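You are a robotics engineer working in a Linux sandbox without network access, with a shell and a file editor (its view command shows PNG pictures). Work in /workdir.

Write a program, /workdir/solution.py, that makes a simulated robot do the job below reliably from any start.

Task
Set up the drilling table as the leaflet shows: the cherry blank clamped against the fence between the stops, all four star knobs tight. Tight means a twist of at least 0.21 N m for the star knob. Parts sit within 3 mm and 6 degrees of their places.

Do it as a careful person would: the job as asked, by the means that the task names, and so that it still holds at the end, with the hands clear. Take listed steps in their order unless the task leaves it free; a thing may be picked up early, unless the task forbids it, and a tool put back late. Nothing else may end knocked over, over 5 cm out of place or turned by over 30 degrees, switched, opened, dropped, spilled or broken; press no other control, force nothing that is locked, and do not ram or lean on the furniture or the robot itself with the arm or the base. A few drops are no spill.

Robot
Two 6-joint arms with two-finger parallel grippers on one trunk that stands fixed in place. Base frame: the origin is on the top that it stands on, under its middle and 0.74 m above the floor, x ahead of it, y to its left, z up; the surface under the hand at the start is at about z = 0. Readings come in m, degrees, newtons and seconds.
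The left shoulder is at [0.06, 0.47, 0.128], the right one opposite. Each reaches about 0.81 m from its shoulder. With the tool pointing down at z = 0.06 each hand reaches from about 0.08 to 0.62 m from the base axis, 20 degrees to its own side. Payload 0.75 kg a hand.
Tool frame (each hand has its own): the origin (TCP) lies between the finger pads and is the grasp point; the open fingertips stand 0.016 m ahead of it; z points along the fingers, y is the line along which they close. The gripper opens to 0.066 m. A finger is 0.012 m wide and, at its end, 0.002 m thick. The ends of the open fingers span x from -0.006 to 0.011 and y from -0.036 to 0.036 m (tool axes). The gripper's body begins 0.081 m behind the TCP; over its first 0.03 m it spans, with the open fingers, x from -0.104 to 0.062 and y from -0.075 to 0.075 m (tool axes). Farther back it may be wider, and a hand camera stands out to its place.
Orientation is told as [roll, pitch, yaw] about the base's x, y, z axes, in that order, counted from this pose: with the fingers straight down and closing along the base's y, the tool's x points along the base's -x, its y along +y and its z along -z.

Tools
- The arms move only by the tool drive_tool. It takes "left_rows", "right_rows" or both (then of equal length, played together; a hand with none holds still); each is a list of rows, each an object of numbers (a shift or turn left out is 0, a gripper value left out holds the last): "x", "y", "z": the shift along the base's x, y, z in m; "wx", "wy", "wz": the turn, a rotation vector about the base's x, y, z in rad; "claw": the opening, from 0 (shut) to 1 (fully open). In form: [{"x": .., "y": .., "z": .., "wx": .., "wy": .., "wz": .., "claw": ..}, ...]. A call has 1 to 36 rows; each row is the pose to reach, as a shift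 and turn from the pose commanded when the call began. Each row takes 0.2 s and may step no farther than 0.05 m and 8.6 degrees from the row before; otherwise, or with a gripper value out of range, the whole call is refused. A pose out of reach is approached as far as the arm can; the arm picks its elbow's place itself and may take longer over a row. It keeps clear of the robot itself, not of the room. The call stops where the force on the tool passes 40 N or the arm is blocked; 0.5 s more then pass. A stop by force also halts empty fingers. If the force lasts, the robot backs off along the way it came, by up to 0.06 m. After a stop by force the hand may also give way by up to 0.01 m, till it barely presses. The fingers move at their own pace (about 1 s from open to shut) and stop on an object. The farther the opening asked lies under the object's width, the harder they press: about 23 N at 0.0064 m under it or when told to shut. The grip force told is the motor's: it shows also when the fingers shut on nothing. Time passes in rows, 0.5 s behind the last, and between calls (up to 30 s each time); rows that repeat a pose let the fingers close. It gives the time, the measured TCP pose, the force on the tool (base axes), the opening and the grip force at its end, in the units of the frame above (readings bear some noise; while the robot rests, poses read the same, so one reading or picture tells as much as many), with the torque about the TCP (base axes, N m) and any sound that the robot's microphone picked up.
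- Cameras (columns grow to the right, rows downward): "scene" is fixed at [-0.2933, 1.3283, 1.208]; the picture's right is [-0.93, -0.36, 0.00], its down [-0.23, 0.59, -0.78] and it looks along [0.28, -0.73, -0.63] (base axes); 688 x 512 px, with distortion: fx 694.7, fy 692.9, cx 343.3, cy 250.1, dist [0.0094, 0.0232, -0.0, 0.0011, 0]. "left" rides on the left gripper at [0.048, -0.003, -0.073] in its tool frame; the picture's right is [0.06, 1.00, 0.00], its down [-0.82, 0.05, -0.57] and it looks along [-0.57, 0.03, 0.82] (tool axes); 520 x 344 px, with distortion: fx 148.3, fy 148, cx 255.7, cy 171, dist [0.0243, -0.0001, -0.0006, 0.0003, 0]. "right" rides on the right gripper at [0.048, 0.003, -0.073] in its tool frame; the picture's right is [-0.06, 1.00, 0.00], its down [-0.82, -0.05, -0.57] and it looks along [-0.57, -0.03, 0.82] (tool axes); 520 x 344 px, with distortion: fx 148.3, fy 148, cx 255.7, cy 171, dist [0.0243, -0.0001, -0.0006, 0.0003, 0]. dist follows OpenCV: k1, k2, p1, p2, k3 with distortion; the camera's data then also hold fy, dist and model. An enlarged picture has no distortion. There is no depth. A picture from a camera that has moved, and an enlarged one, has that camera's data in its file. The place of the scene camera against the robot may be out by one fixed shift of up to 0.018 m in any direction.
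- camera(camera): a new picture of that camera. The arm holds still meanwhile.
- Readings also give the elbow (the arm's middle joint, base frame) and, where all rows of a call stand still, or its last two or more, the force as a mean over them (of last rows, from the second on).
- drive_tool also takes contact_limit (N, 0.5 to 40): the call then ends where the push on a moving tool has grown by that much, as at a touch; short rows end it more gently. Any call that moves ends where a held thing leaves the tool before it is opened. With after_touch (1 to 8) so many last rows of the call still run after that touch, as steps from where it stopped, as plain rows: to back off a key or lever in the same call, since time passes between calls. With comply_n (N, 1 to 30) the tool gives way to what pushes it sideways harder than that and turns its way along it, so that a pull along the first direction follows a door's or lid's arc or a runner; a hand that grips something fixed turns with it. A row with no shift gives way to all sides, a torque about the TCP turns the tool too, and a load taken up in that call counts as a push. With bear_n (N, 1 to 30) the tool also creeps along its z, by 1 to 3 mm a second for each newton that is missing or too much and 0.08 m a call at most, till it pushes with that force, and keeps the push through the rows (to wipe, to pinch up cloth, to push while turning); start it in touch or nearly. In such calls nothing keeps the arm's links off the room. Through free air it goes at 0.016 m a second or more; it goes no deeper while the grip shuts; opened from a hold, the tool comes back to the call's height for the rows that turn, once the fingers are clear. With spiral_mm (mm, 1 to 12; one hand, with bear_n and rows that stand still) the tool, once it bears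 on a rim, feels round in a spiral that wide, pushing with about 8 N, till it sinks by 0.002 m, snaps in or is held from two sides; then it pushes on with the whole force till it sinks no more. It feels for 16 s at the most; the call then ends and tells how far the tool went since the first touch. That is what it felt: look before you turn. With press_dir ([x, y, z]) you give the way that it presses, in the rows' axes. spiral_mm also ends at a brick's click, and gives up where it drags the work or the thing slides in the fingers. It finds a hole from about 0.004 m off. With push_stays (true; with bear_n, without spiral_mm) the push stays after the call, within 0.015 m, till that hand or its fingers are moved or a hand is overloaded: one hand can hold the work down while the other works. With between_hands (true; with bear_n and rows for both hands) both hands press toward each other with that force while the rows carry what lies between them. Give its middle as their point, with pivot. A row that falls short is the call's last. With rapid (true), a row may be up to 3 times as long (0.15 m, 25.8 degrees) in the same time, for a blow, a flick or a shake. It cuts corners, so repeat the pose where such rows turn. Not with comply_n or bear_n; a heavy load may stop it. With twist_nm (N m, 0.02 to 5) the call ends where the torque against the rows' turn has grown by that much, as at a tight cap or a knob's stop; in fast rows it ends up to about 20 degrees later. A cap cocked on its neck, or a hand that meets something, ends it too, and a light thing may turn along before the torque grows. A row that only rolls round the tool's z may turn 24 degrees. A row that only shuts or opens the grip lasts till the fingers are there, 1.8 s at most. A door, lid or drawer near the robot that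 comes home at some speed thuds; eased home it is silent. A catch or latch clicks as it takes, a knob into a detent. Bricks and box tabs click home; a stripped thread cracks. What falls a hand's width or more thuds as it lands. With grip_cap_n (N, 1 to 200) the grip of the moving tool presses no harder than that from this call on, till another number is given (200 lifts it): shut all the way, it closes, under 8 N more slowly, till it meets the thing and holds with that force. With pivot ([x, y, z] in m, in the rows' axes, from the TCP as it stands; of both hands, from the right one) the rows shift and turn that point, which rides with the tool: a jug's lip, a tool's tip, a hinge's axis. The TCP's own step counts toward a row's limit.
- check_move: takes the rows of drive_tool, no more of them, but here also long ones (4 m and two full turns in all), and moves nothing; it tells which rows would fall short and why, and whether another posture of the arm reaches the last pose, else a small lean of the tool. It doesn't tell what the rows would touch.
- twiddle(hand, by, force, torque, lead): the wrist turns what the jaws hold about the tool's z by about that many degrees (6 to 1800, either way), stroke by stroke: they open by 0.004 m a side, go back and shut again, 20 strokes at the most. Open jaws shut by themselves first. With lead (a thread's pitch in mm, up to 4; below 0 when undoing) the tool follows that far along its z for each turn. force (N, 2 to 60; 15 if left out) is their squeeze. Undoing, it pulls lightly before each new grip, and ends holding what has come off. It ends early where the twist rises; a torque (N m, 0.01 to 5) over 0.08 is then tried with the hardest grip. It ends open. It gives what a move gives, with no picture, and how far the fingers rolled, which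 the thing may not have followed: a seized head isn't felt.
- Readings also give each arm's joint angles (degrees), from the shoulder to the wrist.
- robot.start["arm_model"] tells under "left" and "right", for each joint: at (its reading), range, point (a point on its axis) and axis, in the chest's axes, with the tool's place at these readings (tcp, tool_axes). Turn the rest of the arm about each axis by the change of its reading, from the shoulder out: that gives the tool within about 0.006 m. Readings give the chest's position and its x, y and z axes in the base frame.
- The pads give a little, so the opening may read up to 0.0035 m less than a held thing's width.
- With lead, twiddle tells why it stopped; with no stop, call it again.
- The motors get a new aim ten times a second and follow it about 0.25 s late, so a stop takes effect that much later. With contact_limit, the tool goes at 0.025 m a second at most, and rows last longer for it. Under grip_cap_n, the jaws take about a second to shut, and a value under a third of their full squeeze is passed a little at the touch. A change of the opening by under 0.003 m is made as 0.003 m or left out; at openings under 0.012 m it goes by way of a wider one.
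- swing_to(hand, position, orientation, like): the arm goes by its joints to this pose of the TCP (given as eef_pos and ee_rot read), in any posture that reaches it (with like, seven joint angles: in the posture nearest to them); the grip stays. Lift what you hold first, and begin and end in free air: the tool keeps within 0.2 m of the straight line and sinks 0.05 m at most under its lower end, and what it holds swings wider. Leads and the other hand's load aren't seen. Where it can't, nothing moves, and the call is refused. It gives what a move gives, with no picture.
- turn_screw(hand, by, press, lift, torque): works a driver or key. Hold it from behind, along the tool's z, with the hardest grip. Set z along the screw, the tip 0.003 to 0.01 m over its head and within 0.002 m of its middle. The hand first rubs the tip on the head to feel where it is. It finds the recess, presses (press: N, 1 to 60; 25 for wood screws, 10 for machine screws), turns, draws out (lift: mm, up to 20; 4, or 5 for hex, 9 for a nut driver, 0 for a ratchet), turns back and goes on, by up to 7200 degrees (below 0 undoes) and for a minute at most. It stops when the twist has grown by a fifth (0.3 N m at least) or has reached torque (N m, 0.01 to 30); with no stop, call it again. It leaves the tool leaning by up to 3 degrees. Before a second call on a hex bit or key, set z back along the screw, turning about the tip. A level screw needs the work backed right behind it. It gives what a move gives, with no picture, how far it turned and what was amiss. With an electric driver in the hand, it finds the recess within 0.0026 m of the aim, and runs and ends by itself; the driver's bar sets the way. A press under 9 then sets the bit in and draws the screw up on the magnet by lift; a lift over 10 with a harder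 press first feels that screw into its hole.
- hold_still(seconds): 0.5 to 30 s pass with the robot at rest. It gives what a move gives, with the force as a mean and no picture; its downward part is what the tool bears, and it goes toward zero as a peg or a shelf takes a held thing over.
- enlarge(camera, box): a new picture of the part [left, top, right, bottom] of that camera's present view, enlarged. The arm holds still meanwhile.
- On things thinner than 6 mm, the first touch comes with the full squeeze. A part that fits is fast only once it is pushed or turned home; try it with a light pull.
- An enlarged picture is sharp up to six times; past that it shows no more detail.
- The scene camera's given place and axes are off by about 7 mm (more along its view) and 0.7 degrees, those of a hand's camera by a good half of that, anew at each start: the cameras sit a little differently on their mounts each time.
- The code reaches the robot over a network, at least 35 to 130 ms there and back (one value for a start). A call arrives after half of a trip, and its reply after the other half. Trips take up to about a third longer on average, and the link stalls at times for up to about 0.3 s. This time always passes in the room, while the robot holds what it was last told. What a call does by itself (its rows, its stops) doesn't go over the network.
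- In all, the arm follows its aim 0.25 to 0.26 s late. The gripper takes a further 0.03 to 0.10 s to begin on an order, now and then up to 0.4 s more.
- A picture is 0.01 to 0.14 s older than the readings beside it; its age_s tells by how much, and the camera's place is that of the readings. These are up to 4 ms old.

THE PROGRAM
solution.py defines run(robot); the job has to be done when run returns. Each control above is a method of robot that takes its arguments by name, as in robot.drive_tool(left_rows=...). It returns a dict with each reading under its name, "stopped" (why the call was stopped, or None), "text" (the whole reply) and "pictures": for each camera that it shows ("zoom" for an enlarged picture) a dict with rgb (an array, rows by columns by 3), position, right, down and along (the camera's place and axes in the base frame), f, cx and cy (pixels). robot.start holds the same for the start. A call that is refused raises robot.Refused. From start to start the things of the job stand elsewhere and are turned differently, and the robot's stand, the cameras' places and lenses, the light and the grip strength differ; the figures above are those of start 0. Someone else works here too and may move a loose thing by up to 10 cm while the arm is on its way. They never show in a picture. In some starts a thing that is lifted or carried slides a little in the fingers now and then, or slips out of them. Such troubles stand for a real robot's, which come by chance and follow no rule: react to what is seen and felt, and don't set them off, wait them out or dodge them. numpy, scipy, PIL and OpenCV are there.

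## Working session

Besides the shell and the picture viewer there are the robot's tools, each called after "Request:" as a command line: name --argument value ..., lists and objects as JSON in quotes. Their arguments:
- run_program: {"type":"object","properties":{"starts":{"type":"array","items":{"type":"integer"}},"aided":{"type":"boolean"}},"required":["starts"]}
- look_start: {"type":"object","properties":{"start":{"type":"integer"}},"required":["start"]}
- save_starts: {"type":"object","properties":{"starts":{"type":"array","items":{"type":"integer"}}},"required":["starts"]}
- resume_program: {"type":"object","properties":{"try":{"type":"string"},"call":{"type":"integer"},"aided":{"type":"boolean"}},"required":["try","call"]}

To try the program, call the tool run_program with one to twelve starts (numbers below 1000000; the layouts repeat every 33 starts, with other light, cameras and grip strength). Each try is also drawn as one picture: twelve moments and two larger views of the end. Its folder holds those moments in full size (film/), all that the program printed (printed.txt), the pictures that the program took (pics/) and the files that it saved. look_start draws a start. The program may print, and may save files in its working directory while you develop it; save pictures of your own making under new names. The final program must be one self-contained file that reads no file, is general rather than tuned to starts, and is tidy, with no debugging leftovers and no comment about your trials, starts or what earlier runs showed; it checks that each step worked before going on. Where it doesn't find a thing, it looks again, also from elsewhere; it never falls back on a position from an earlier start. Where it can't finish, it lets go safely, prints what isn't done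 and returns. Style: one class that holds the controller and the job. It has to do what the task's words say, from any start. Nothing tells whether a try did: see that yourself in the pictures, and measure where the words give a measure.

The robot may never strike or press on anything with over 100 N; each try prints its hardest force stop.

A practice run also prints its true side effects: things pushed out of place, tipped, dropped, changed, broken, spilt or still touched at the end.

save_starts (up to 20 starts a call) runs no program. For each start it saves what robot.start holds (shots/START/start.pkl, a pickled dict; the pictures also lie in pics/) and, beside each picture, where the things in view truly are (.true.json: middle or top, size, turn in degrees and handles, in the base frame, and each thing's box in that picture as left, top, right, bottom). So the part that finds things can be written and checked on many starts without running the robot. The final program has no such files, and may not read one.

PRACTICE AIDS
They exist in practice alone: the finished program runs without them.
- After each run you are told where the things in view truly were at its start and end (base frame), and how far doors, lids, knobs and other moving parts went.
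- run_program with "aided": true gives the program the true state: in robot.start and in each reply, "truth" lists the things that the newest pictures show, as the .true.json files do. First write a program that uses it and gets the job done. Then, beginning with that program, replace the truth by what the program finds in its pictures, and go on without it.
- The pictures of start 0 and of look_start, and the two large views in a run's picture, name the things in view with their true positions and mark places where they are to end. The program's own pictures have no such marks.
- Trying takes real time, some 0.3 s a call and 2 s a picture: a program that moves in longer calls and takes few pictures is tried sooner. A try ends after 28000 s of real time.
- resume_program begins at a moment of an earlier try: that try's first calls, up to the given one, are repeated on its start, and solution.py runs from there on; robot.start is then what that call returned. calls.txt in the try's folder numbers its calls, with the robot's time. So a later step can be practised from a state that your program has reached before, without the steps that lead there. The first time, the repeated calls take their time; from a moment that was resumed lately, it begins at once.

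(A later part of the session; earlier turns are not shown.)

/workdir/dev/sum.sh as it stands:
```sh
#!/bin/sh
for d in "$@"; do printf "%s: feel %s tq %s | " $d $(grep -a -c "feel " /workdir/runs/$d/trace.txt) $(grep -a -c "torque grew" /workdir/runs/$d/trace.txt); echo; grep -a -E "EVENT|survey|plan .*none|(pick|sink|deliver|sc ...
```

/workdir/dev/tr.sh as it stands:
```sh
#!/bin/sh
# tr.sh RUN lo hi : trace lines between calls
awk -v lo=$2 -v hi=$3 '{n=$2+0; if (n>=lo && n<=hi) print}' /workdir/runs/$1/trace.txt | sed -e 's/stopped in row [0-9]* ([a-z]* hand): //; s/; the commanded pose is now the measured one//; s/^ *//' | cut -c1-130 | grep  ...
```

Request:
run_program --starts '[39,40,42,46,49,50,52,53,54,60,63,64]'

```text
start 39: the program ran to its end; ended at 3541 s after 1312 calls; force stops 0; side effects: none; picture: runs/030_start39/film.png
truly, at the start (base frame, m): drilling table middle [0.395, 0.06, 0.044], turned -90.0 degrees; backer insert middle [0.566, 0.367, 0.009], turned -129.0 degrees; maple fence middle [0.184, -0.006, 0.029], turned -108.0 degrees; cherry rail blank middle [0.361, 0.279, 0.01], turned -1.0 degrees; stop block middle [0.128, 0.322, 0.029], turned -127.0 degrees; walnut riser middle [0.494, -0.279, 0.015], turned -52.0 degrees; hold-down arm middle [0.488, -0.177, 0.008], turned 85.0 degrees; stop block middle [0.39, 0.46, 0.029], turned 111.0 degrees; walnut riser middle [0.374, -0.349, 0.015], turned -96.0 degrees; hold-down arm middle [0.179, -0.307, 0.008], turned -4.0 degrees; star knob middle [0.236, -0.284, 0.011], turned -98.0 degrees; star knob middle [0.314, -0.414, 0.011], turned -62.0 degrees; star knob middle [0.377, -0.27, 0.011], turned -87.0 degrees; star knob middle [0.313, -0.345,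 0.011], turned -7.0 degrees; drilling table leaflet middle [0.694, 0.046, 0.133], turned -82.0 degrees
truly, at the end (base frame, m): drilling table middle [0.391, 0.062, 0.044], turned -90.0 degrees; backer insert middle [0.411, 0.062, 0.021], turned -90.0 degrees; maple fence middle [0.461, 0.063, 0.059], turned -89.0 degrees; cherry rail blank middle [0.414, 0.064, 0.04], turned -89.0 degrees; stop block middle [0.46, 0.199, 0.06], turned -91.0 degrees; walnut riser middle [0.345, 0.132, 0.04], turned -90.0 degrees; hold-down arm middle [0.373, 0.132, 0.057], turned -90.0 degrees; stop block middle [0.463, -0.073, 0.06], turned -89.0 degrees; walnut riser middle [0.346, -0.008, 0.04], turned -90.0 degrees; hold-down arm middle [0.373, -0.008, 0.057], turned -90.0 degrees; star knob middle [0.346, -0.008, 0.076], turned -108.0 degrees; star knob middle [0.461, 0.132, 0.085], turned -34.0 degrees; star knob middle [0.346, 0.132, 0.076], turned -82.0 degrees; star knob middle [0.461, -0.008, 0.085], turned -4.0 degrees
The drilling table is set up.
cpu 277 calls 1313

start 40: the program ran to its end; ended at 1910 s after 652 calls; force stops 0; side effects: none; picture: runs/030_start40/film.png
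truly, at the start (base frame, m): drilling table middle [0.345, -0.04, 0.044], turned -90.0 degrees; backer insert middle [0.443, 0.309, 0.009], turned -105.0 degrees; maple fence middle [0.188, -0.012, 0.029], turned -94.0 degrees; cherry rail blank middle [0.255, 0.227, 0.01], turned 13.0 degrees; stop block middle [0.104, 0.028, 0.029], turned 39.0 degrees; walnut riser middle [0.047, -0.09, 0.015], turned 20.0 degrees; hold-down arm middle [0.358, -0.279, 0.008], turned -86.0 degrees; stop block middle [0.273, 0.409, 0.029], turned 64.0 degrees; walnut riser middle [0.453, -0.474, 0.015], turned 101.0 degrees; hold-down arm middle [0.372, -0.38, 0.008], turned -142.0 degrees; star knob middle [0.057, -0.319, 0.011], turned -126.0 degrees; star knob middle [0.178, -0.409, 0.011], turned -41.0 degrees; star knob middle [0.288, -0.377, 0.011], turned -35.0 degrees; star knob middle [0.171, -0.331, 0.011], turned -17.0 degrees
truly, at the end (base frame, m): drilling table middle [0.342, -0.043, 0.044], turned -91.0 degrees; backer insert middle [0.361, -0.043, 0.021], turned 179.0 degrees; maple fence middle [0.411, -0.044, 0.059], turned -91.0 degrees; cherry rail blank middle [0.255, 0.227, 0.01], turned 13.0 degrees; stop block middle [0.408, -0.18, 0.06], turned 89.0 degrees; walnut riser middle [0.047, -0.09, 0.015], turned 20.0 degrees; hold-down arm middle [0.358, -0.279, 0.008], turned -86.0 degrees; stop block middle [0.57, 0.212, 0.015], turned -155.0 degrees; walnut riser middle [0.453, -0.474, 0.015], turned 101.0 degrees; hold-down arm middle [0.372, -0.38, 0.008], turned -142.0 degrees; star knob middle [0.411, -0.114, 0.085], turned 156.0 degrees; star knob middle [0.178, -0.409, 0.011], turned -41.0 degrees; star knob middle [0.413, 0.026, 0.085],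 turned -45.0 degrees; star knob middle [0.171, -0.331, 0.011], turned -17.0 degrees
Stopped: the stop block is not in its place. Not done: fit the stops; lay the blank against the fence; fit the risers; fit the hold-down arms; tighten the arms' knobs; check the result.
cpu 240 calls 653

start 42: the program did not end by itself; ended at 237 s after 79 calls; force stops 0; side effects: none; picture: runs/030_start42/film.png
truly, at the start (base frame, m): drilling table middle [0.395, -0.04, 0.044], turned -90.0 degrees; backer insert middle [0.284, 0.321, 0.009], turned 78.0 degrees; maple fence middle [0.231, -0.056, 0.029], turned -94.0 degrees; cherry rail blank middle [0.312, 0.219, 0.01], turned 10.0 degrees; stop block middle [0.101, 0.112, 0.029], turned 39.0 degrees; walnut riser middle [0.483, -0.258, 0.015], turned -91.0 degrees; hold-down arm middle [0.49, -0.368, 0.008], turned 23.0 degrees; stop block middle [0.377, 0.401, 0.029], turned 18.0 degrees; walnut riser middle [0.063, -0.074, 0.015], turned 73.0 degrees; hold-down arm middle [0.37, -0.355, 0.008], turned -8.0 degrees; star knob middle [0.168, -0.299, 0.011], turned -34.0 degrees; star knob middle [0.233, -0.474, 0.011], turned -41.0 degrees; star knob middle [0.306, -0.379, 0.011], turned -48.0 degrees; star knob middle [0.204, -0.364, 0.011], turned -48.0 degrees
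truly, at the end (base frame, m): drilling table middle [0.395, -0.04, 0.044], turned -90.0 degrees; backer insert middle [0.284, 0.321, 0.009], turned 78.0 degrees; maple fence middle [0.231, -0.056, 0.029], turned -94.0 degrees; cherry rail blank middle [0.312, 0.219, 0.01], turned 10.0 degrees; stop block middle [0.101, 0.112, 0.029], turned 39.0 degrees; walnut riser middle [0.483, -0.258, 0.015], turned -91.0 degrees; hold-down arm middle [0.49, -0.368, 0.008], turned 23.0 degrees; stop block middle [0.377, 0.401, 0.029], turned 18.0 degrees; walnut riser middle [0.063, -0.074, 0.015], turned 73.0 degrees; hold-down arm middle [0.37, -0.355, 0.008], turned -8.0 degrees; star knob middle [0.168, -0.299, 0.011], turned -34.0 degrees; star knob middle [0.233, -0.474, 0.011], turned -41.0 degrees; star knob middle [0.306, -0.379, 0.011], turned -48.0 degrees; star knob middle [0.204, -0.364, 0.011], turned -48.0 degrees

start 46: the program ran to its end; ended at 3137 s after 1171 calls; force stops 0; side effects: none; picture: runs/030_start46/film.png
truly, at the start (base frame, m): drilling table middle [0.395, -0.04, 0.044], turned -90.0 degrees; backer insert middle [0.629, 0.364, 0.009], turned -141.0 degrees; maple fence middle [0.228, -0.016, 0.029], turned -94.0 degrees; cherry rail blank middle [0.284, 0.24, 0.01], turned 171.0 degrees; stop block middle [0.5, 0.279, 0.029], turned 99.0 degrees; walnut riser middle [0.317, -0.533, 0.015], turned -118.0 degrees; hold-down arm middle [0.479, -0.396, 0.008], turned 16.0 degrees; stop block middle [0.179, 0.386, 0.029], turned -65.0 degrees; walnut riser middle [0.373, -0.303, 0.016], turned 21.0 degrees; hold-down arm middle [0.395, -0.462, 0.008], turned -149.0 degrees; star knob middle [0.232, -0.369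, 0.011], turned -29.0 degrees; star knob middle [0.203, -0.475, 0.011], turned -90.0 degrees; star knob middle [0.299, -0.373, 0.011], turned -78.0 degrees; star knob middle [0.288, -0.447, 0.011], turned -31.0 degrees
truly, at the end (base frame, m): drilling table middle [0.394, -0.041, 0.044], turned -90.0 degrees; backer insert middle [0.415, -0.04, 0.021], turned 180.0 degrees; maple fence middle [0.464, -0.041, 0.059], turned -90.0 degrees; cherry rail blank middle [0.416, -0.04, 0.04], turned 90.0 degrees; stop block middle [0.464, -0.176, 0.06], turned -90.0 degrees; walnut riser middle [0.349, -0.111, 0.04], turned -90.0 degrees; hold-down arm middle [0.376, 0.029, 0.057], turned -90.0 degrees; stop block middle [0.464, 0.095, 0.06], turned 90.0 degrees; walnut riser middle [0.35, 0.029, 0.04], turned 90.0 degrees; hold-down arm middle [0.376, -0.111, 0.057], turned -90.0 degrees; star knob middle [0.349, 0.03, 0.076], turned -104.0 degrees; star knob middle [0.349, -0.11, 0.076], turned -69.0 degrees; star knob middle [0.464, -0.111, 0.085], turned -74.0 degrees; star knob middle [0.464, 0.029, 0.085], turned -80.0 degrees
The drilling table is set up.
cpu 228 calls 1172

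start 49: the program ran to its end; ended at 3127 s after 1179 calls; force stops 0; side effects: none; picture: runs/030_start49/film.png
truly, at the start (base frame, m): drilling table middle [0.395, 0.06, 0.044], turned -90.0 degrees; backer insert middle [0.629, 0.277, 0.009], turned 38.0 degrees; maple fence middle [0.208, 0.024, 0.029], turned -92.0 degrees; cherry rail blank middle [0.345, 0.322, 0.01], turned 1.0 degrees; stop block middle [0.075, 0.102, 0.029], turned -5.0 degrees; walnut riser middle [0.108, 0.004, 0.015], turned 82.0 degrees; hold-down arm middle [0.458, -0.172, 0.008], turned 74.0 degrees; stop block middle [0.208, 0.466, 0.029], turned -170.0 degrees; walnut riser middle [0.025, -0.291, 0.015], turned 31.0 degrees; hold-down arm middle [0.41, -0.413, 0.008], turned -149.0 degrees; star knob middle [0.112, -0.226, 0.011], turned -104.0 degrees; star knob middle [0.142, -0.288, 0.011], turned -46.0 degrees; star knob middle [0.377, -0.253, 0.011], turned 30.0 degrees; star knob middle [0.255, -0.234, 0.011], turned -11.0 degrees; drilling table leaflet middle [0.638, -0.024, 0.133], turned -87.0 degrees
truly, at the end (base frame, m): drilling table middle [0.394, 0.061, 0.044], turned -90.0 degrees; backer insert middle [0.414, 0.061, 0.021], turned 90.0 degrees; maple fence middle [0.463, 0.062, 0.059], turned -90.0 degrees; cherry rail blank middle [0.416, 0.06, 0.04], turned -90.0 degrees; stop block middle [0.464, -0.074, 0.06], turned -88.0 degrees; walnut riser middle [0.348, -0.009, 0.04], turned 90.0 degrees; hold-down arm middle [0.376, 0.13, 0.057], turned -90.0 degrees; stop block middle [0.463, 0.197, 0.06], turned 90.0 degrees; walnut riser middle [0.349, 0.131, 0.04], turned 90.0 degrees; hold-down arm middle [0.375, -0.008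, 0.057], turned -90.0 degrees; star knob middle [0.349, -0.009, 0.076], turned -166.0 degrees; star knob middle [0.463, 0.131, 0.085], turned -14.0 degrees; star knob middle [0.464, -0.009, 0.085], turned -13.0 degrees; star knob middle [0.348, 0.131, 0.076], turned -62.0 degrees
The drilling table is set up.
cpu 226 calls 1180

start 50: the program ran to its end; ended at 2952 s after 1112 calls; force stops 0; side effects: none; picture: runs/030_start50/film.png
truly, at the start (base frame, m): drilling table middle [0.395, 0.06, 0.044], turned -90.0 degrees; backer insert middle [0.231, 0.519, 0.009], turned -35.0 degrees; maple fence middle [0.195, 0.06, 0.029], turned -88.0 degrees; cherry rail blank middle [0.281, 0.324, 0.01], turned 15.0 degrees; stop block middle [0.502, 0.335, 0.029], turned 133.0 degrees; walnut riser middle [0.421, -0.181, 0.015], turned -109.0 degrees; hold-down arm middle [0.108, -0.188, 0.008], turned -100.0 degrees; stop block middle [0.354, 0.513, 0.029], turned -164.0 degrees; walnut riser middle [0.32, -0.18, 0.022], turned -90.0 degrees; hold-down arm middle [0.41, -0.309, 0.008], turned 89.0 degrees; star knob middle [0.191, -0.3, 0.011], turned -84.0 degrees; star knob middle [0.12, -0.355, 0.011], turned 65.0 degrees; star knob middle [0.254, -0.227, 0.011], turned -67.0 degrees; star knob middle [0.229, -0.355, 0.011], turned -11.0 degrees; drilling table leaflet middle [0.69, 0.063, 0.133], turned -82.0 degrees
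truly, at the end (base frame, m): drilling table middle [0.392, 0.06, 0.044], turned -90.0 degrees; backer insert middle [0.411, 0.06, 0.021], turned -90.0 degrees; maple fence middle [0.462, 0.061, 0.059], turned -90.0 degrees; cherry rail blank middle [0.414, 0.059, 0.04], turned -90.0 degrees; stop block middle [0.463, -0.075, 0.06], turned -89.0 degrees; walnut riser middle [0.346, -0.01, 0.04], turned -90.0 degrees; hold-down arm middle [0.373, 0.131, 0.057], turned -90.0 degrees; stop block middle [0.461, 0.197, 0.06], turned -90.0 degrees; walnut riser middle [0.346, 0.13, 0.04], turned -90.0 degrees; hold-down arm middle [0.374, -0.009, 0.057], turned -89.0 degrees; star knob middle [0.462, -0.01, 0.085], turned -118.0 degrees; star knob middle [0.346, 0.13, 0.076], turned -179.0 degrees; star knob middle [0.347, -0.01, 0.076], turned -164.0 degrees; star knob middle [0.461, 0.13, 0.085], turned -28.0 degrees
The drilling table is set up.
cpu 213 calls 1113

start 52: the program ran to its end; ended at 2819 s after 1102 calls; force stops 0; side effects: none; picture: runs/030_start52/film.png
truly, at the start (base frame, m): drilling table middle [0.395, -0.04, 0.044], turned -90.0 degrees; backer insert middle [0.585, 0.282, 0.009], turned 48.0 degrees; maple fence middle [0.23, -0.02, 0.029], turned -95.0 degrees; cherry rail blank middle [0.37, 0.196, 0.01], turned 3.0 degrees; stop block middle [0.193, 0.275, 0.029], turned 73.0 degrees; walnut riser middle [0.124, -0.048, 0.015], turned -108.0 degrees; hold-down arm middle [0.504, -0.279, 0.008], turned 5.0 degrees; stop block middle [0.295, 0.336, 0.029], turned 146.0 degrees; walnut riser middle [0.278, -0.503, 0.015], turned -52.0 degrees; hold-down arm middle [0.415, -0.346, 0.008], turned -91.0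 degrees; star knob middle [0.354, -0.513, 0.011], turned -94.0 degrees; star knob middle [0.38, -0.262, 0.011], turned -65.0 degrees; star knob middle [0.442, -0.483, 0.011], turned 155.0 degrees; drilling table leaflet middle [0.707, -0.054, 0.133], turned -87.0 degrees
truly, at the end (base frame, m): drilling table middle [0.391, -0.038, 0.044], turned -90.0 degrees; backer insert middle [0.411, -0.037, 0.021], turned 0.0 degrees; maple fence middle [0.46, -0.037, 0.059], turned -90.0 degrees; cherry rail blank middle [0.413, -0.036, 0.04], turned -90.0 degrees; stop block middle [0.461, -0.172, 0.06], turned -90.0 degrees; walnut riser middle [0.346, -0.108, 0.04], turned -90.0 degrees; hold-down arm middle [0.373, 0.032, 0.057], turned -90.0 degrees; stop block middle [0.46, 0.099, 0.06], turned 89.0 degrees; walnut riser middle [0.347, 0.032, 0.04], turned 90.0 degrees; hold-down arm middle [0.373, -0.108, 0.057], turned -90.0 degrees; star knob middle [0.346, 0.032, 0.076], turned 59.0 degrees; star knob middle [0.461, -0.108, 0.085], turned -74.0 degrees; star knob middle [0.346, -0.108, 0.076], turned -118.0 degrees; star knob middle [0.461, 0.032, 0.085], turned 175.0 degrees
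The drilling table is set up.
cpu 196 calls 1103

start 53: the program ran to its end; ended at 3202 s after 1198 calls; force stops 0; side effects: none; picture: runs/030_start53/film.png
truly, at the start (base frame, m): drilling table middle [0.395, 0.06, 0.044], turned -90.0 degrees; backer insert middle [0.644, 0.333, 0.009], turned 152.0 degrees; maple fence middle [0.225, 0.06, 0.029], turned -90.0 degrees; cherry rail blank middle [0.438, 0.296, 0.01], turned 174.0 degrees; stop block middle [0.08, 0.176, 0.029], turned 32.0 degrees; walnut riser middle [0.113, 0.035, 0.015], turned -143.0 degrees; hold-down arm middle [0.453, -0.374, 0.008], turned 111.0 degrees; stop block middle [0.274, 0.395, 0.029], turned 95.0 degrees; walnut riser middle [0.143, -0.069, 0.015], turned -57.0 degrees; hold-down arm middle [0.493, -0.26, 0.008], turned -6.0 degrees; star knob middle [0.178, -0.226, 0.011], turned -75.0 degrees; star knob middle [0.208, -0.339, 0.011], turned -94.0 degrees; star knob middle [0.371, -0.235, 0.011], turned -31.0 degrees; star knob middle [0.305, -0.313, 0.011], turned -61.0 degrees; drilling table leaflet middle [0.694, -0.031, 0.133], turned -84.0 degrees
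truly, at the end (base frame, m): drilling table middle [0.392, 0.061, 0.044], turned -90.0 degrees; backer insert middle [0.412, 0.061, 0.021], turned -180.0 degrees; maple fence middle [0.462, 0.061, 0.059], turned 90.0 degrees; cherry rail blank middle [0.414, 0.059, 0.04], turned 90.0 degrees; stop block middle [0.462, 0.196, 0.06], turned 90.0 degrees; walnut riser middle [0.347, 0.131, 0.04], turned -90.0 degrees; hold-down arm middle [0.375, -0.009, 0.057], turned -90.0 degrees; stop block middle [0.462, -0.075, 0.06], turned -89.0 degrees; walnut riser middle [0.347, -0.009, 0.04], turned -90.0 degrees; hold-down arm middle [0.373, 0.131, 0.057], turned -90.0 degrees; star knob middle [0.462, 0.131, 0.085], turned -94.0 degrees; star knob middle [0.347, -0.009, 0.076], turned -105.0 degrees; star knob middle [0.347, 0.131, 0.076], turned -15.0 degrees; star knob middle [0.462, -0.009, 0.085], turned -81.0 degrees
The drilling table is set up.
cpu 241 calls 1199

start 54: the program ran to its end; ended at 3167 s after 1213 calls; force stops 0; side effects: none; picture: runs/030_start54/film.png
truly, at the start (base frame, m): drilling table middle [0.395, -0.04, 0.044], turned -90.0 degrees; backer insert middle [0.556, 0.357, 0.009], turned 134.0 degrees; maple fence middle [0.237, -0.078, 0.029], turned -92.0 degrees; cherry rail blank middle [0.245, 0.181, 0.01], turned 3.0 degrees; stop block middle [0.177, 0.342, 0.029], turned -87.0 degrees; walnut riser middle [0.114, -0.038, 0.015], turned 41.0 degrees; hold-down arm middle [0.222, -0.532, 0.008], turned -54.0 degrees; stop block middle [0.38, 0.33, 0.029], turned -82.0 degrees; walnut riser middle [0.518, -0.282, 0.015], turned 67.0 degrees; hold-down arm middle [0.059, -0.17, 0.008], turned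 83.0 degrees; star knob middle [0.114, -0.287, 0.011], turned -26.0 degrees; star knob middle [0.196, -0.45, 0.011], turned -70.0 degrees; star knob middle [0.46, -0.39, 0.011], turned 67.0 degrees; star knob middle [0.337, -0.469, 0.011], turned -71.0 degrees; drilling table leaflet middle [0.647, 0.004, 0.133], turned -92.0 degrees
truly, at the end (base frame, m): drilling table middle [0.39, -0.04, 0.044], turned -90.0 degrees; backer insert middle [0.411, -0.039, 0.021], turned 0.0 degrees; maple fence middle [0.461, -0.038, 0.059], turned 91.0 degrees; cherry rail blank middle [0.413, -0.037, 0.04], turned 91.0 degrees; stop block middle [0.459, 0.098, 0.06], turned -90.0 degrees; walnut riser middle [0.345, 0.03, 0.04], turned 91.0 degrees; hold-down arm middle [0.373, -0.11, 0.057], turned -90.0 degrees; stop block middle [0.462, -0.174, 0.06], turned 91.0 degrees; walnut riser middle [0.347, -0.111, 0.04], turned 90.0 degrees; hold-down arm middle [0.371, 0.03, 0.057], turned -90.0 degrees; star knob middle [0.461, -0.109, 0.085], turned -109.0 degrees; star knob middle [0.345, 0.03, 0.076], turned 72.0 degrees; star knob middle [0.46, 0.031, 0.085], turned 46.0 degrees; star knob middle [0.346, -0.11, 0.076], turned -86.0 degrees
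The drilling table is set up.
cpu 223 calls 1214

start 60: the program ran to its end; ended at 2951 s after 1097 calls; force stops 0; side effects: none; picture: runs/030_start60/film.png
truly, at the start (base frame, m): drilling table middle [0.395, -0.04, 0.044], turned -90.0 degrees; backer insert middle [0.442, 0.365, 0.009], turned -64.0 degrees; maple fence middle [0.237, -0.032, 0.029], turned -92.0 degrees; cherry rail blank middle [0.468, 0.211, 0.01], turned 6.0 degrees; stop block middle [0.199, 0.266, 0.029], turned -84.0 degrees; walnut riser middle [0.327, -0.482, 0.015], turned -14.0 degrees; hold-down arm middle [0.114, -0.293, 0.008], turned 94.0 degrees; stop block middle [0.325, 0.387, 0.029], turned -92.0 degrees; walnut riser middle [0.165, -0.178, 0.015], turned -117.0 degrees; hold-down arm middle [0.483, -0.316, 0.008], turned -22.0 degrees; star knob middle [0.183, -0.387, 0.011], turned -114.0 degrees; star knob middle [0.241, -0.482, 0.011], turned 8.0 degrees; star knob middle [0.267, -0.339, 0.011], turned -61.0 degrees; star knob middle [0.408, -0.38, 0.011], turned -29.0 degrees; drilling table leaflet middle [0.68, -0.123, 0.133], turned -90.0 degrees
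truly, at the end (base frame, m): drilling table middle [0.393, -0.041, 0.044], turned -90.0 degrees; backer insert middle [0.412, -0.042, 0.021], turned 180.0 degrees; maple fence middle [0.463, -0.041, 0.059], turned -91.0 degrees; cherry rail blank middle [0.415, -0.039, 0.04], turned -91.0 degrees; stop block middle [0.464, 0.095, 0.06], turned -92.0 degrees; walnut riser middle [0.348, 0.029, 0.04], turned 90.0 degrees; hold-down arm middle [0.374, 0.028, 0.057], turned -90.0 degrees; stop block middle [0.461, -0.177, 0.06], turned 90.0 degrees; walnut riser middle [0.347, -0.112, 0.04], turned -90.0 degrees; hold-down arm middle [0.373, -0.112, 0.057], turned -90.0 degrees; star knob middle [0.347, -0.111, 0.076], turned -143.0 degrees; star knob middle [0.348, 0.029, 0.076], turned 14.0 degrees; star knob middle [0.463, 0.028, 0.085], turned -163.0 degrees; star knob middle [0.462, -0.112, 0.085], turned -45.0 degrees
The drilling table is set up.
cpu 214 calls 1098

start 63: the program ran to its end; ended at 3104 s after 1135 calls; force stops 0; side effects: none; picture: runs/030_start63/film.png
truly, at the start (base frame, m): drilling table middle [0.295, 0.06, 0.044], turned -90.0 degrees; backer insert middle [0.398, 0.488, 0.009], turned -65.0 degrees; maple fence middle [0.112, 0.043, 0.029], turned -98.0 degrees; cherry rail blank middle [0.286, 0.293, 0.01], turned -4.0 degrees; stop block middle [0.021, 0.157, 0.029], turned 170.0 degrees; walnut riser middle [0.351, -0.312, 0.015], turned -109.0 degrees; hold-down arm middle [0.326, -0.144, 0.008], turned -97.0 degrees; stop block middle [0.278, 0.385, 0.029], turned 25.0 degrees; walnut riser middle [-0.06, -0.252, 0.015], turned -118.0 degrees; hold-down arm middle [0.366, -0.199, 0.008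], turned -100.0 degrees; star knob middle [0.061, -0.183, 0.011], turned -70.0 degrees; star knob middle [0.241, -0.415, 0.011], turned 9.0 degrees; star knob middle [0.182, -0.258, 0.011], turned -66.0 degrees; star knob middle [0.26, -0.333, 0.011], turned 132.0 degrees; drilling table leaflet middle [0.573, 0.062, 0.133], turned -101.0 degrees
truly, at the end (base frame, m): drilling table middle [0.292, 0.061, 0.044], turned -89.0 degrees; backer insert middle [0.312, 0.061, 0.021], turned -89.0 degrees; maple fence middle [0.363, 0.061, 0.059], turned -89.0 degrees; cherry rail blank middle [0.316, 0.061, 0.04], turned -89.0 degrees; stop block middle [0.362, 0.197, 0.06], turned -89.0 degrees; walnut riser middle [0.248, -0.009, 0.04], turned -89.0 degrees; hold-down arm middle [0.273, 0.131, 0.057], turned -89.0 degrees; stop block middle [0.365, -0.074, 0.06], turned 91.0 degrees; walnut riser middle [0.247, 0.13, 0.04], turned -89.0 degrees; hold-down arm middle [0.275, -0.009, 0.057], turned -89.0 degrees; star knob middle [0.361, 0.132, 0.085], turned -180.0 degrees; star knob middle [0.248, -0.01, 0.076], turned -1.0 degrees; star knob middle [0.246, 0.13, 0.076], turned -107.0 degrees; star knob middle [0.363, -0.008, 0.085], turned 138.0 degrees
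The drilling table is set up.
cpu 234 calls 1136

start 64: the program ran to its end; ended at 3127 s after 1170 calls; force stops 0; side effects: none; picture: runs/030_start64/film.png
truly, at the start (base frame, m): drilling table middle [0.295, 0.06, 0.044], turned -90.0 degrees; backer insert middle [0.372, 0.52, 0.009], turned 143.0 degrees; maple fence middle [0.094, 0.039, 0.029], turned -88.0 degrees; cherry rail blank middle [0.255, 0.348, 0.01], turned 15.0 degrees; stop block middle [-0.039, 0.223, 0.029], turned 66.0 degrees; walnut riser middle [0.405, -0.153, 0.015], turned 118.0 degrees; hold-down arm middle [0.299, -0.258, 0.008], turned -145.0 degrees; stop block middle [0.494, 0.434, 0.029], turned 61.0 degrees; walnut riser middle [0.289, -0.355, 0.015], turned 86.0 degrees; hold-down arm middle [0.431, -0.298, 0.008], turned -122.0 degrees; star knob middle [0.09, -0.221, 0.011], turned -60.0 degrees; star knob middle [0.018, -0.197, 0.011], turned 63.0 degrees; star knob middle [0.203, -0.272, 0.011], turned 145.0 degrees; star knob middle [0.194, -0.344, 0.011], turned -60.0 degrees; drilling table leaflet middle [0.561, 0.133, 0.133], turned -79.0 degrees
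truly, at the end (base frame, m): drilling table middle [0.291, 0.059, 0.044], turned -89.0 degrees; backer insert middle [0.312, 0.06, 0.021], turned 91.0 degrees; maple fence middle [0.362, 0.061, 0.059], turned -89.0 degrees; cherry rail blank middle [0.314, 0.06, 0.04], turned -89.0 degrees; stop block middle [0.365, -0.075, 0.06], turned 92.0 degrees; walnut riser middle [0.245, 0.128, 0.04], turned 91.0 degrees; hold-down arm middle [0.271, 0.129, 0.057], turned -89.0 degrees; stop block middle [0.359, 0.196, 0.06], turned -89.0 degrees; walnut riser middle [0.247, -0.011, 0.04], turned 91.0 degrees; hold-down arm middle [0.276, -0.01, 0.057], turned -88.0 degrees; star knob middle [0.363, -0.009, 0.085], turned -124.0 degrees; star knob middle [0.245, 0.128, 0.076], turned 86.0 degrees; star knob middle [0.36, 0.131, 0.085], turned 174.0 degrees; star knob middle [0.248, -0.012, 0.076], turned -61.0 degrees
The drilling table is set up.
cpu 234 calls 1171
```

```bash
cd /workdir; ls -la runs/030_start42 | head -20; cat runs/030_start42/printed.txt; tail -5 runs/030_start42/calls.txt; tail -20 runs/030_start42/trace.txt | cut -c1-150; sh dev/sum.sh $(cd runs; ls -d 030_*)
```

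```text
total 1312
drwxr-xr-x  4 agent agent    4096 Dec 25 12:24 .
drwxr-xr-x 77 agent agent    4096 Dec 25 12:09 ..
-rw-r--r--  1 agent agent    1538 Jan  1  1970 calls.txt
drwxr-xr-x  2 agent agent    4096 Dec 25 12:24 film
-rw-r--r--  1 agent agent 1228641 Jan  1  1970 film.png
drwxr-xr-x  2 agent agent    4096 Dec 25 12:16 pics
-rw-r--r--  1 agent agent       0 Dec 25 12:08 printed.txt
-rw-r--r--  1 agent agent   89954 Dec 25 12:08 solution.py
-rw-r--r--  1 agent agent      83 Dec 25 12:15 trace.txt
75 228.0 s camera
76 232.6 s drive_tool
77 232.7 s camera
78 236.9 s drive_tool
79 237.0 s camera
find_table 1-6 True
calibrate 7-21 True
find_table 22-27 True
calibrate 28-42 True
030_start39: feel 3 tq 8 | 
  examine 386-387 False star knob 0.01 -160.6 -346.1 1.1 0.0 -0.1 21.9
  survey 388-424 [blank block block arm arm riser riser knob knob knob]
  pick 385-424 False
  deliver 385-424 False
  EVENT 728 left the held thing left the tool thud [] held cherry blank 387.4 228.6 142.5 31
  travel 728-728 False l z60.5 err -3.8 173.9 81.9 -0.2 -0.1 70.1 F [0 0 1]
  approach 728-728 None
  put_back 729-731 None
  survey 732-768 [blank arm arm riser riser knob knob]
  deliver 719-768 False
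030_start40: feel 1 tq 4 | 
  EVENT 499 left the held thing left the tool thud [] held stop block 409.7 137.9 189.2 17
  travel 499-499 False l z146.9 err 2.3 43.7 42.4 0.1 0.2 18.6 F [6 -7 4]
  approach 499-499 None
  put_back 500-502 None
  survey 503-539 [blank arm arm riser riser knob knob]
  deliver 490-539 False
  plan 540-539 none
  survey 540-576 [blank arm arm riser riser knob knob]
  plan 577-576 none
  survey 577-613 [blank arm arm riser riser knob knob]
  plan 614-613 none
  survey 614-650 [blank arm arm riser riser knob knob]
030_start42: feel 0 tq 0 | 
030_start46: feel 6 tq 8 | 
  EVENT 544 left None None [left hand out of reach approached as far as the arm can] held None 181.3 396.7 67.5 34.
  EVENT 545 left None None [left hand out of reach approached as far as the arm can] held None 180.9 396.7 67.2 35.
  pick 540-546 False
  deliver 540-546 False
  EVENT 563 left the held thing left the tool None [] held stop block 197.5 402.6 95.1 33.
  check_grip 564-563 False -198.2 434.6 33.9 0.5 -0.5 24.7
  pick 557-565 False
  deliver 557-565 False
  examine 579-580 False stop block 0.02 -216.7 426.7 0.1 0.3 -0.2 24.5
  survey 581-617 [blank block arm arm riser riser knob knob]
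  pick 578-617 False
  deliver 578-617 False
030_start49: feel 3 tq 8 | 
  examine 882-883 False star knob 0.09 -282.7 -285.0 1.9 0.1 0.2 16.8
  survey 884-920 [knob knob]
  pick 881-920 False
  deliver 881-920 False
030_start50: feel 3 tq 8 | 
030_start52: feel 3 tq 8 | 
030_start53: feel 5 tq 8 | 
  examine 424-425 False star knob 0.01 -164.9 -89.5 1.7 -1.2 1.5 30.0
  survey 426-462 [blank block block arm arm riser riser knob knob knob]
  pick 423-462 False
  deliver 423-462 False
030_start54: feel 5 tq 8 | 
  examine 82-83 False backer insert 0.00 160.0 397.4 -1.2 0.2 -0.5 44.1
  survey 84-120 [fence blank block block arm arm insert riser riser knob knob knob knob]
  pick 81-120 False
  deliver 81-120 False
  EVENT 730 right the held thing left the tool None [] held cherry blank 227.8 -35.5 60.7 -12
  check_grip 731-730 False -164.8 3.4 39.4 0.8 -0.5 -0.2
  pick 723-733 False
  deliver 723-733 False
  EVENT 741 right the held thing left the tool None [] held cherry blank 226.5 -35.0 61.2 -12
  check_grip 742-741 False -166.0 3.0 40.2 0.8 -0.6 -0.2
  pick 735-744 False
  deliver 735-744 False
  deliver 1061-1091 False
030_start60: feel 3 tq 9 | 
  examine 478-479 False stop block 0.00 -164.4 -0.1 -0.2 -0.2 0.3 -90.0
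  survey 480-516 [blank block block arm arm riser riser knob knob]
  pick 477-516 False
  deliver 477-516 False
030_start63: feel 3 tq 8 | 
  travel 402-401 False l z72.8 err -108.5 187.5 23.9 0.4 0.1 -10.4 F [-1 -3 -2]
  approach 402-401 None
  put_back 402-410 None
  deliver 393-412 False
  travel 423-422 False l z75.1 err -107.1 190.0 21.7 0.4 0.3 -10.2 F [0 2 -3]
  approach 423-422 None
  put_back 423-431 None
  deliver 414-433 False
  travel 444-443 False l z73.5 err -107.9 186.8 23.2 0.5 0.2 -10.8 F [0 2 -4]
  approach 444-443 None
  put_back 444-452 None
  deliver 435-454 False
  travel 465-464 False l z72.4 err -107.2 180.2 23.9 -0.4 0.2 19.2 F [0 2 -3]
  approach 465-464 None
  put_back 465-472 None
  deliver 456-474 False
  travel 485-484 False l z74.6 err -105.6 190.2 22.9 0.4 0.2 -10.3 F [-2 0 -2]
  approach 485-484 None
  put_back 485-493 None
  deliver 476-495 False
  travel 506-505 False l z73.1 err -106.5 185.6 24.0 0.2 0.3 -10.3 F [-1 4 -4]
  approach 506-505 None
  put_back 506-514 None
  deliver 497-516 False
  travel 528-527 False l z74.1 err -104.0 189.8 23.4 0.6 0.1 -10.0 F [0 1 -4]
  approach 528-527 None
  put_back 528-535 None
  deliver 518-537 False
  examine 862-863 False star knob 0.03 -55.0 -474.4 0.8 0.1 0.3 66.9
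  survey 864-900 [knob knob]
  pick 861-900 False
  deliver 861-900 False
030_start64: feel 7 tq 8 | 
  travel 417-416 False l z72.5 err -159.4 255.9 26.4 -0.1 0.6 66.1 F [-1 -2 -1]
  approach 417-416 None
  put_back 417-425 None
  deliver 408-427 False
  travel 438-437 False l z73.0 err -160.3 257.3 26.0 -0.2 0.8 66.3 F [1 0 -2]
  approach 438-437 None
  put_back 438-446 None
  deliver 429-448 False
  travel 459-458 False l z73.0 err -159.5 257.6 25.9 -0.1 0.6 66.6 F [1 -1 -3]
  approach 459-458 None
  put_back 459-465 None
  deliver 450-467 False
  travel 479-478 False l z72.5 err -155.7 256.9 26.4 0.1 0.4 126.5 F [1 1 -2]
  approach 479-478 None
  put_back 479-487 None
  deliver 470-489 False
  travel 500-499 False l z73.0 err -164.0 254.1 26.6 -0.3 0.3 66.5 F [0 -3 -1]
  approach 500-499 None
  put_back 500-508 None
  deliver 491-510 False
  travel 521-520 False l z73.6 err -162.5 253.9 25.1 -0.3 0.6 66.7 F [0 -4 -1]
  approach 521-520 None
  put_back 521-529 None
  deliver 512-531 False
  examine 855-856 False star knob 0.06 -275.3 -258.2 0.6 0.1 0.2 61.4
  survey 857-893 [knob knob]
  pick 854-893 False
  deliver 854-893 False
```

View /workdir/runs/030_start40/film.png

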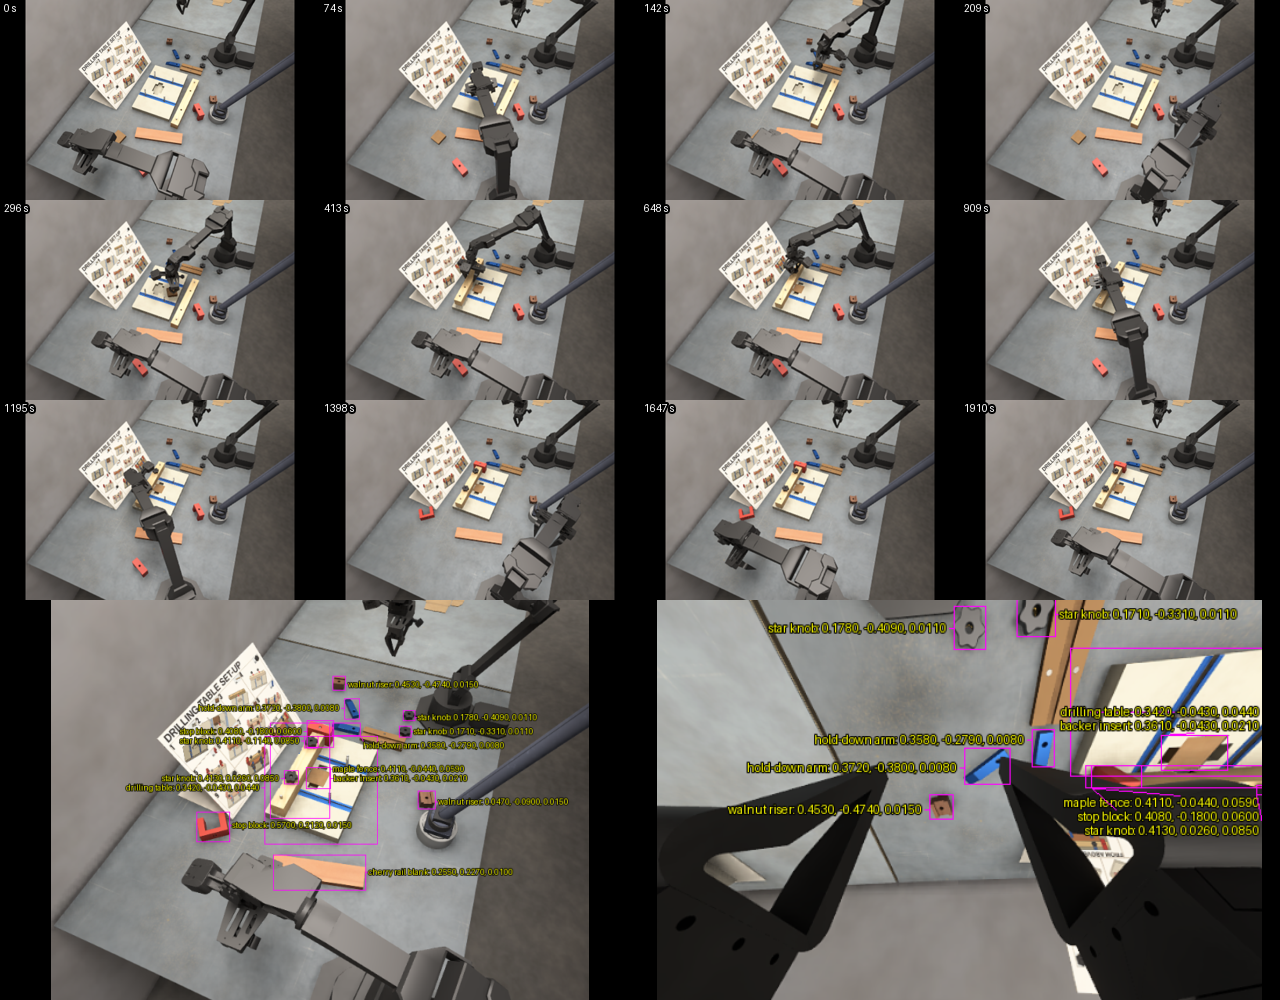

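```bash
cd /workdir && free -m; cat /sys/fs/cgroup/memory.max /sys/fs/cgroup/memory.peak /sys/fs/cgroup/memory.events 2>&1; nproc; for s in 42 39 40 46 49 50; do ls -l --time-style=full-iso runs/030_start$s/pics | awk '{print $7,$9}' | grep -E " 0(7[0-9]|8[0-3])_.*png" | tr '\n' ' ' | sed 's/\.[0-9]* / /g'; echo; sed -n 79,83p runs/030_start$s/calls.txt | tr '\n' ' '; echo; done; du -sh runs; df -h /workdir | tail -1
```

```text
               total        used        free      shared  buff/cache   available
Mem:            3984         373        3520          13         329        3610
Swap:              0           0           0
cat: /sys/fs/cgroup/memory.max: No such file or directory
cat: /sys/fs/cgroup/memory.peak: No such file or directory
cat: /sys/fs/cgroup/memory.events: No such file or directory
2
00:00:00 072_right.png 00:00:00 074_right.png 00:00:00 076_right.png 00:00:00 080_left.png 00:00:00 082_left.png 
79 237.0 s camera 
00:00:00 070_right.png 00:00:00 072_right.png 00:00:00 074_right.png 00:00:00 077_right.png 00:00:00 080_left.png 00:00:00 083_left.png 
79 236.6 s camera 80 264.8 s check_move 81 272.2 s drive_tool 82 272.3 s camera 83 272.4 s enlarge 
00:00:00 072_right.png 00:00:00 074_right.png 00:00:00 076_right.png 00:00:00 080_left.png 00:00:00 082_left.png 
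79 234.7 s camera 80 234.7 s check_move 81 241.6 s drive_tool 82 242.2 s camera 83 242.7 s enlarge 
00:00:00 072_right.png 00:00:00 074_right.png 00:00:00 077_right.png 00:00:00 080_left.png 00:00:00 083_left.png 
79 238.8 s camera 80 238.9 s check_move 81 248.1 s drive_tool 82 248.8 s camera 83 249.3 s enlarge 
00:00:00 072_right.png 00:00:00 074_right.png 00:00:00 077_right.png 00:00:00 080_left.png 00:00:00 083_left.png 
79 237.0 s camera 80 237.0 s check_move 81 245.4 s drive_tool 82 246.2 s camera 83 246.7 s enlarge 
00:00:00 070_right.png 00:00:00 072_right.png 00:00:00 074_right.png 00:00:00 077_right.png 00:00:00 081_left.png 00:00:00 083_left.png 
79 240.1 s camera 80 240.2 s check_move 81 248.5 s drive_tool 82 250.1 s drive_tool 83 250.6 s camera 
3.1G	runs
/dev/vda        252G  5.0G   77G   7% /
```

```bash
cd /workdir && sh dev/tr.sh 030_start46 536 585 | head -90; echo ======; sh dev/tr.sh 030_start54 700 760 | head -90
```

```text
allows 536-536 False 185.8 397.4 93.0 36.0 -158.2 5.8
allows 537-537 False 181.2 395.2 94.6 169.5 38.6 -27.0
allows 538-538 False 172.7 391.1 94.6 173.9 39.6 -9.3
allows 539-539 True 190.2 399.5 92.3 34.7 -152.4 7.5
travel 540-540 True l z92.3 err 0.7 0.6 1.5 0.1 0.1 -0.2 F [0, 0, -3]
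examine 541-542 True stop block 0.95 -216.8 426.7 0.1 0.1 -0.1 24.6
follow 543-543 True l z80.0 err 0.3 1.4 0.9 -0.0 0.0 0.1 F [0, 1, -1]
EVENT 544 left None None ['left hand out of reach, approached as far as the arm can'] held None 181.3 396.7 67.5 34.
follow 544-544 False l z62.0 err 2.7 2.2 5.4 0.1 0.2 0.0 F [0, 2, 7]
EVENT 545 left None None ['left hand out of reach, approached as far as the arm can'] held None 180.9 396.7 67.2 35.
follow 545-545 False l z62.0 err 2.3 2.2 5.1 0.1 0.3 0.1 F [0, 2, 6]
follow 546-546 True l z94.0 err -0.3 -1.6 -1.2 -0.0 0.1 0.3 F [3, -2, -1]
pick 540-546 False
deliver 540-546 False
allows 547-547 False 182.9 396.5 95.3 37.4 -164.1 3.8
allows 548-548 False 178.1 394.3 96.4 172.1 39.3 -18.0
allows 549-549 False 178.8 394.6 95.7 38.7 -169.8 1.9
allows 550-550 False 187.1 398.6 94.7 36.1 -158.3 5.6
allows 551-551 False 182.4 396.3 96.4 169.7 38.7 -26.8
allows 552-552 False 174.0 392.3 96.3 174.0 39.7 -9.0
allows 553-553 False 187.0 398.5 96.2 166.9 38.1 -35.4
allows 554-554 False 174.8 392.6 96.1 -40.0 175.4 0.1
allows 555-555 False 169.9 390.3 96.1 -175.4 -40.0 -0.1
allows 556-556 True 196.0 402.9 93.3 33.5 -146.8 8.9
plan 547-556 stop block cost 15.8 left at [179.0, 395.0, 61.0] slant 30 via None
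travel 557-557 True l z93.3 err -0.4 0.8 0.4 -0.2 -0.0 -0.4 F [0, 1, -2]
examine 558-559 True stop block 0.96 -216.7 426.7 0.1 0.3 -0.2 24.5
follow 560-560 True l z79.3 err 0.0 -0.1 0.2 -0.0 -0.1 -0.2 F [0, 2, 0]
follow 561-561 True l z61.3 err 1.1 0.3 0.9 -0.0 -0.5 -0.1 F [2, 1, 3]
claw 562-562 0.0 -> 29.4 33.3 N
EVENT 563 left the held thing left the tool None [] held stop block 197.5 402.6 95.1 33.
follow 563-563 False l z96.3 err -0.1 -0.7 -1.1 0.3 -0.3 0.2 F [2, 0, -1]
check_grip 564-563 False -198.2 434.6 33.9 0.5 -0.5 24.7
claw 564-564 44.0 -> 43.5 0.1 N
follow 565-565 True l z93.3 err 0.4 -0.1 1.3 -0.2 -0.3 -0.0 F [-1, 0, -3]
pick 557-565 False
deliver 557-565 False
allows 566-566 False 182.9 396.2 95.3 37.4 -164.2 3.6
allows 567-567 False 178.1 393.9 96.4 172.3 39.3 -17.9
allows 568-568 False 178.8 394.3 95.7 38.7 -169.9 1.6
allows 569-569 False 187.0 398.2 94.7 36.1 -158.4 5.3
allows 570-570 False 182.4 396.0 96.4 169.9 38.7 -26.7
allows 571-571 False 173.9 391.9 96.3 174.2 39.7 -8.9
allows 572-572 False 186.9 398.2 96.2 167.1 38.1 -35.3
allows 573-573 False 174.7 392.3 96.1 -39.9 175.4 0.4
allows 574-574 False 169.9 390.0 96.0 -175.3 -39.9 -0.2
allows 575-575 False 191.4 400.3 94.0 34.8 -152.7 7.0
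allows 576-576 False 191.8 400.5 95.9 163.9 37.4 -43.7
allows 577-577 True 201.0 405.0 92.4 32.2 -141.1 10.1
plan 566-577 stop block cost 18.5 left at [180.0, 395.0, 60.0] slant 36 via None
travel 578-578 True l z92.4 err 1.5 1.0 0.8 0.2 -0.1 0.3 F [6, 1, 1]
examine 579-580 False stop block 0.02 -216.7 426.7 0.1 0.3 -0.2 24.5
survey 581-617 ['blank', 'block', 'arm', 'arm', 'riser', 'riser', 'knob', 'knob']
pick 578-617 False
deliver 578-617 False
======
claw 700-701 0.0 -> 54.5 31.2 N
follow 702-702 True l z56.6 err 0.5 0.3 -0.6 0.2 0.1 0.3 F [4, -7, -1]
m 704 cherry blank 0.95 269 -1.4 0.0 1.1 -0.3 0.2 0.2
check_grip 703-704 True -145.9 220.7 33.9 -0.3 0.2 -87.2
travel 705-705 True l z31.1 err -0.7 -1.2 1.1 0.0 -0.1 -0.2 F [-4, 13, -4]
m 707 cherry blank 0.96 263 0.6 0.0 8.8 0.1 0.2 -0.1
check_grip 706-707 True -165.7 -0.6 1.3 -0.1 -0.3 180.0
follow 708-708 True l z34.9 err -0.2 -0.8 -1.8 0.1 0.1 -0.0 F [4, -11, -2]
follow 709-709 True l z34.9 err 0.2 -0.0 0.5 -0.2 -0.1 -0.1 F [2, -6, -2]
m 711 cherry blank 0.96 263 -0.1 -0.0 -0.0 0.0 0.0 0.0
check_grip 710-711 True -164.7 -0.3 4.5 -0.2 0.3 179.9
follow 712-712 True l z34.9 err 0.0 0.2 0.4 -0.1 -0.0 -0.0 F [5, -11, -1]
approach 705-712 ..
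follow 713-713 True l z30.8 err -0.3 1.5 0.5 0.2 0.1 -0.0 F [-3, 11, -4]
lower 713-713 True level 0.0 miss -0.3 1.7 0.4 0.2 0.1 -0.0
m 715 cherry blank 0.95 263 0.0 0.0 -0.0 0.0 0.0 0.0
check_grip 714-715 True -165.3 1.7 0.4 0.2 -0.4 180.0
sink 713-715 True
claw 716-717 64.0 -> 64.3 0.1 N
follow 718-718 True l z57.4 err -0.1 0.1 -0.0 0.2 0.1 -0.0 F [-3, 7, -3]
let_go 716-718 None
examine 719-720 True cherry blank 0.96 -165.5 1.6 -0.2 -0.0 -0.1 180.0
park 721-721 None
allows 722-722 True 227.3 -37.1 57.0 -123.8 124.5 6.5
plan 721-722 cherry blank cost 4.0 right at [227.0, -37.0, 21.0] slant 6 via None
travel 723-723 True r z57.0 err -1.5 2.1 -0.3 -0.1 0.0 -0.0 F [2, 7, 0]
examine 724-725 True cherry blank 0.96 -166.3 0.9 -0.2 -0.1 0.1 180.0
follow 726-726 True r z43.1 err -1.5 -0.6 -1.2 -0.1 -0.0 -0.1 F [-3, -6, -3]
follow 727-727 True r z43.1 err 0.3 1.2 1.3 0.3 -0.2 -0.3 F [1, 6, 1]
follow 728-728 True r z21.1 err -0.4 -1.6 -0.9 -0.3 -0.1 0.1 F [-2, -3, -2]
claw 729-729 0.0 -> 54.5 30.9 N
EVENT 730 right the held thing left the tool None [] held cherry blank 227.8 -35.5 60.7 -12
follow 730-730 False r z56.1 err 1.4 2.2 4.6 0.8 -0.5 -0.2 F [3, 5, 1]
check_grip 731-730 False -164.8 3.4 39.4 0.8 -0.5 -0.2
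claw 731-732 66.0 -> 65.8 0.1 N
follow 733-733 True r z57.1 err 0.5 0.9 4.3 0.5 -0.1 0.2 F [0, 2, -1]
pick 723-733 False
deliver 723-733 False
allows 734-734 True 226.4 -36.8 56.8 -126.9 127.6 -0.1
plan 734-734 cherry blank cost 5.8 right at [226.0, -37.0, 21.0] slant 0 via None
travel 735-735 True r z56.8 err -0.2 0.8 2.4 0.1 -0.3 -0.3 F [-2, -5, -3]
examine 736-737 True cherry blank 0.96 -165.9 1.3 -0.4 -0.2 -0.1 180.0
follow 738-738 True r z42.6 err 1.0 0.3 -0.0 0.1 -0.1 0.2 F [1, 2, 0]
follow 739-739 True r z20.6 err -0.6 0.2 0.3 0.0 -0.0 -0.0 F [1, 0, -1]
claw 740-740 0.0 -> 54.5 31.1 N
EVENT 741 right the held thing left the tool None [] held cherry blank 226.5 -35.0 61.2 -12
follow 741-741 False r z55.6 err -0.2 1.4 5.6 0.8 -0.5 -0.1 F [1, 6, 2]
check_grip 742-741 False -166.0 3.0 40.2 0.8 -0.6 -0.2
claw 742-743 66.0 -> 65.5 0.0 N
follow 744-744 True r z56.6 err 0.1 1.1 5.8 0.8 -0.2 -0.0 F [-3, -6, -4]
pick 735-744 False
deliver 735-744 False
allows 745-745 True 226.7 -35.5 56.3 123.9 -124.7 6.6
plan 745-745 cherry blank cost 7.0 right at [227.0, -35.0, 20.0] slant 6 via None
travel 746-746 True r z56.3 err -0.1 2.1 1.7 0.0 -0.1 0.0 F [2, 5, 0]
examine 747-748 True cherry blank 0.96 -170.2 1.6 -0.3 -0.3 -0.1 178.5
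follow 749-749 True r z42.4 err 0.3 0.3 -0.3 0.1 0.1 0.2 F [0, 2, -1]
follow 750-750 True r z20.4 err 0.1 -1.3 0.3 -0.1 0.0 0.1 F [0, -5, -1]
claw 751-751 0.0 -> 54.5 30.7 N
follow 752-752 True r z55.4 err -0.6 1.0 2.3 0.3 -0.2 0.0 F [-2, -7, -4]
m 754 cherry blank 0.96 278 -1.1 0.3 0.6 -0.1 0.2 0.0
check_grip 753-754 True -171.1 3.7 36.4 0.2 -0.3 -1.5
pick 746-754 True
travel 755-756 True r z60.4 err 0.4 -0.5 -3.1 -0.4 0.1 -0.2 F [-3, -5, -5]
m 758 drilling table 0.89 622 -1.2 -0.9 0.0 -0.2 -0.1 -0.0
m 758 cherry blank 0.93 278 0.2 -0.1 -0.1 -0.1 0.0 -0.0
check_grip 757-758 True -2.9 0.6 36.0 -0.3 -0.4 -179.9
follow 759-759 True r z55.2 err 1.4 0.5 -0.1 0.2 -0.2 -0.1 F [4, 6, -2]
follow 760-760 True r z55.2 err 0.8 0.3 1.3 0.3 -0.2 -0.1 F [2, 2, -2]
approach 755-764 ..
deliver 746-771 True
```

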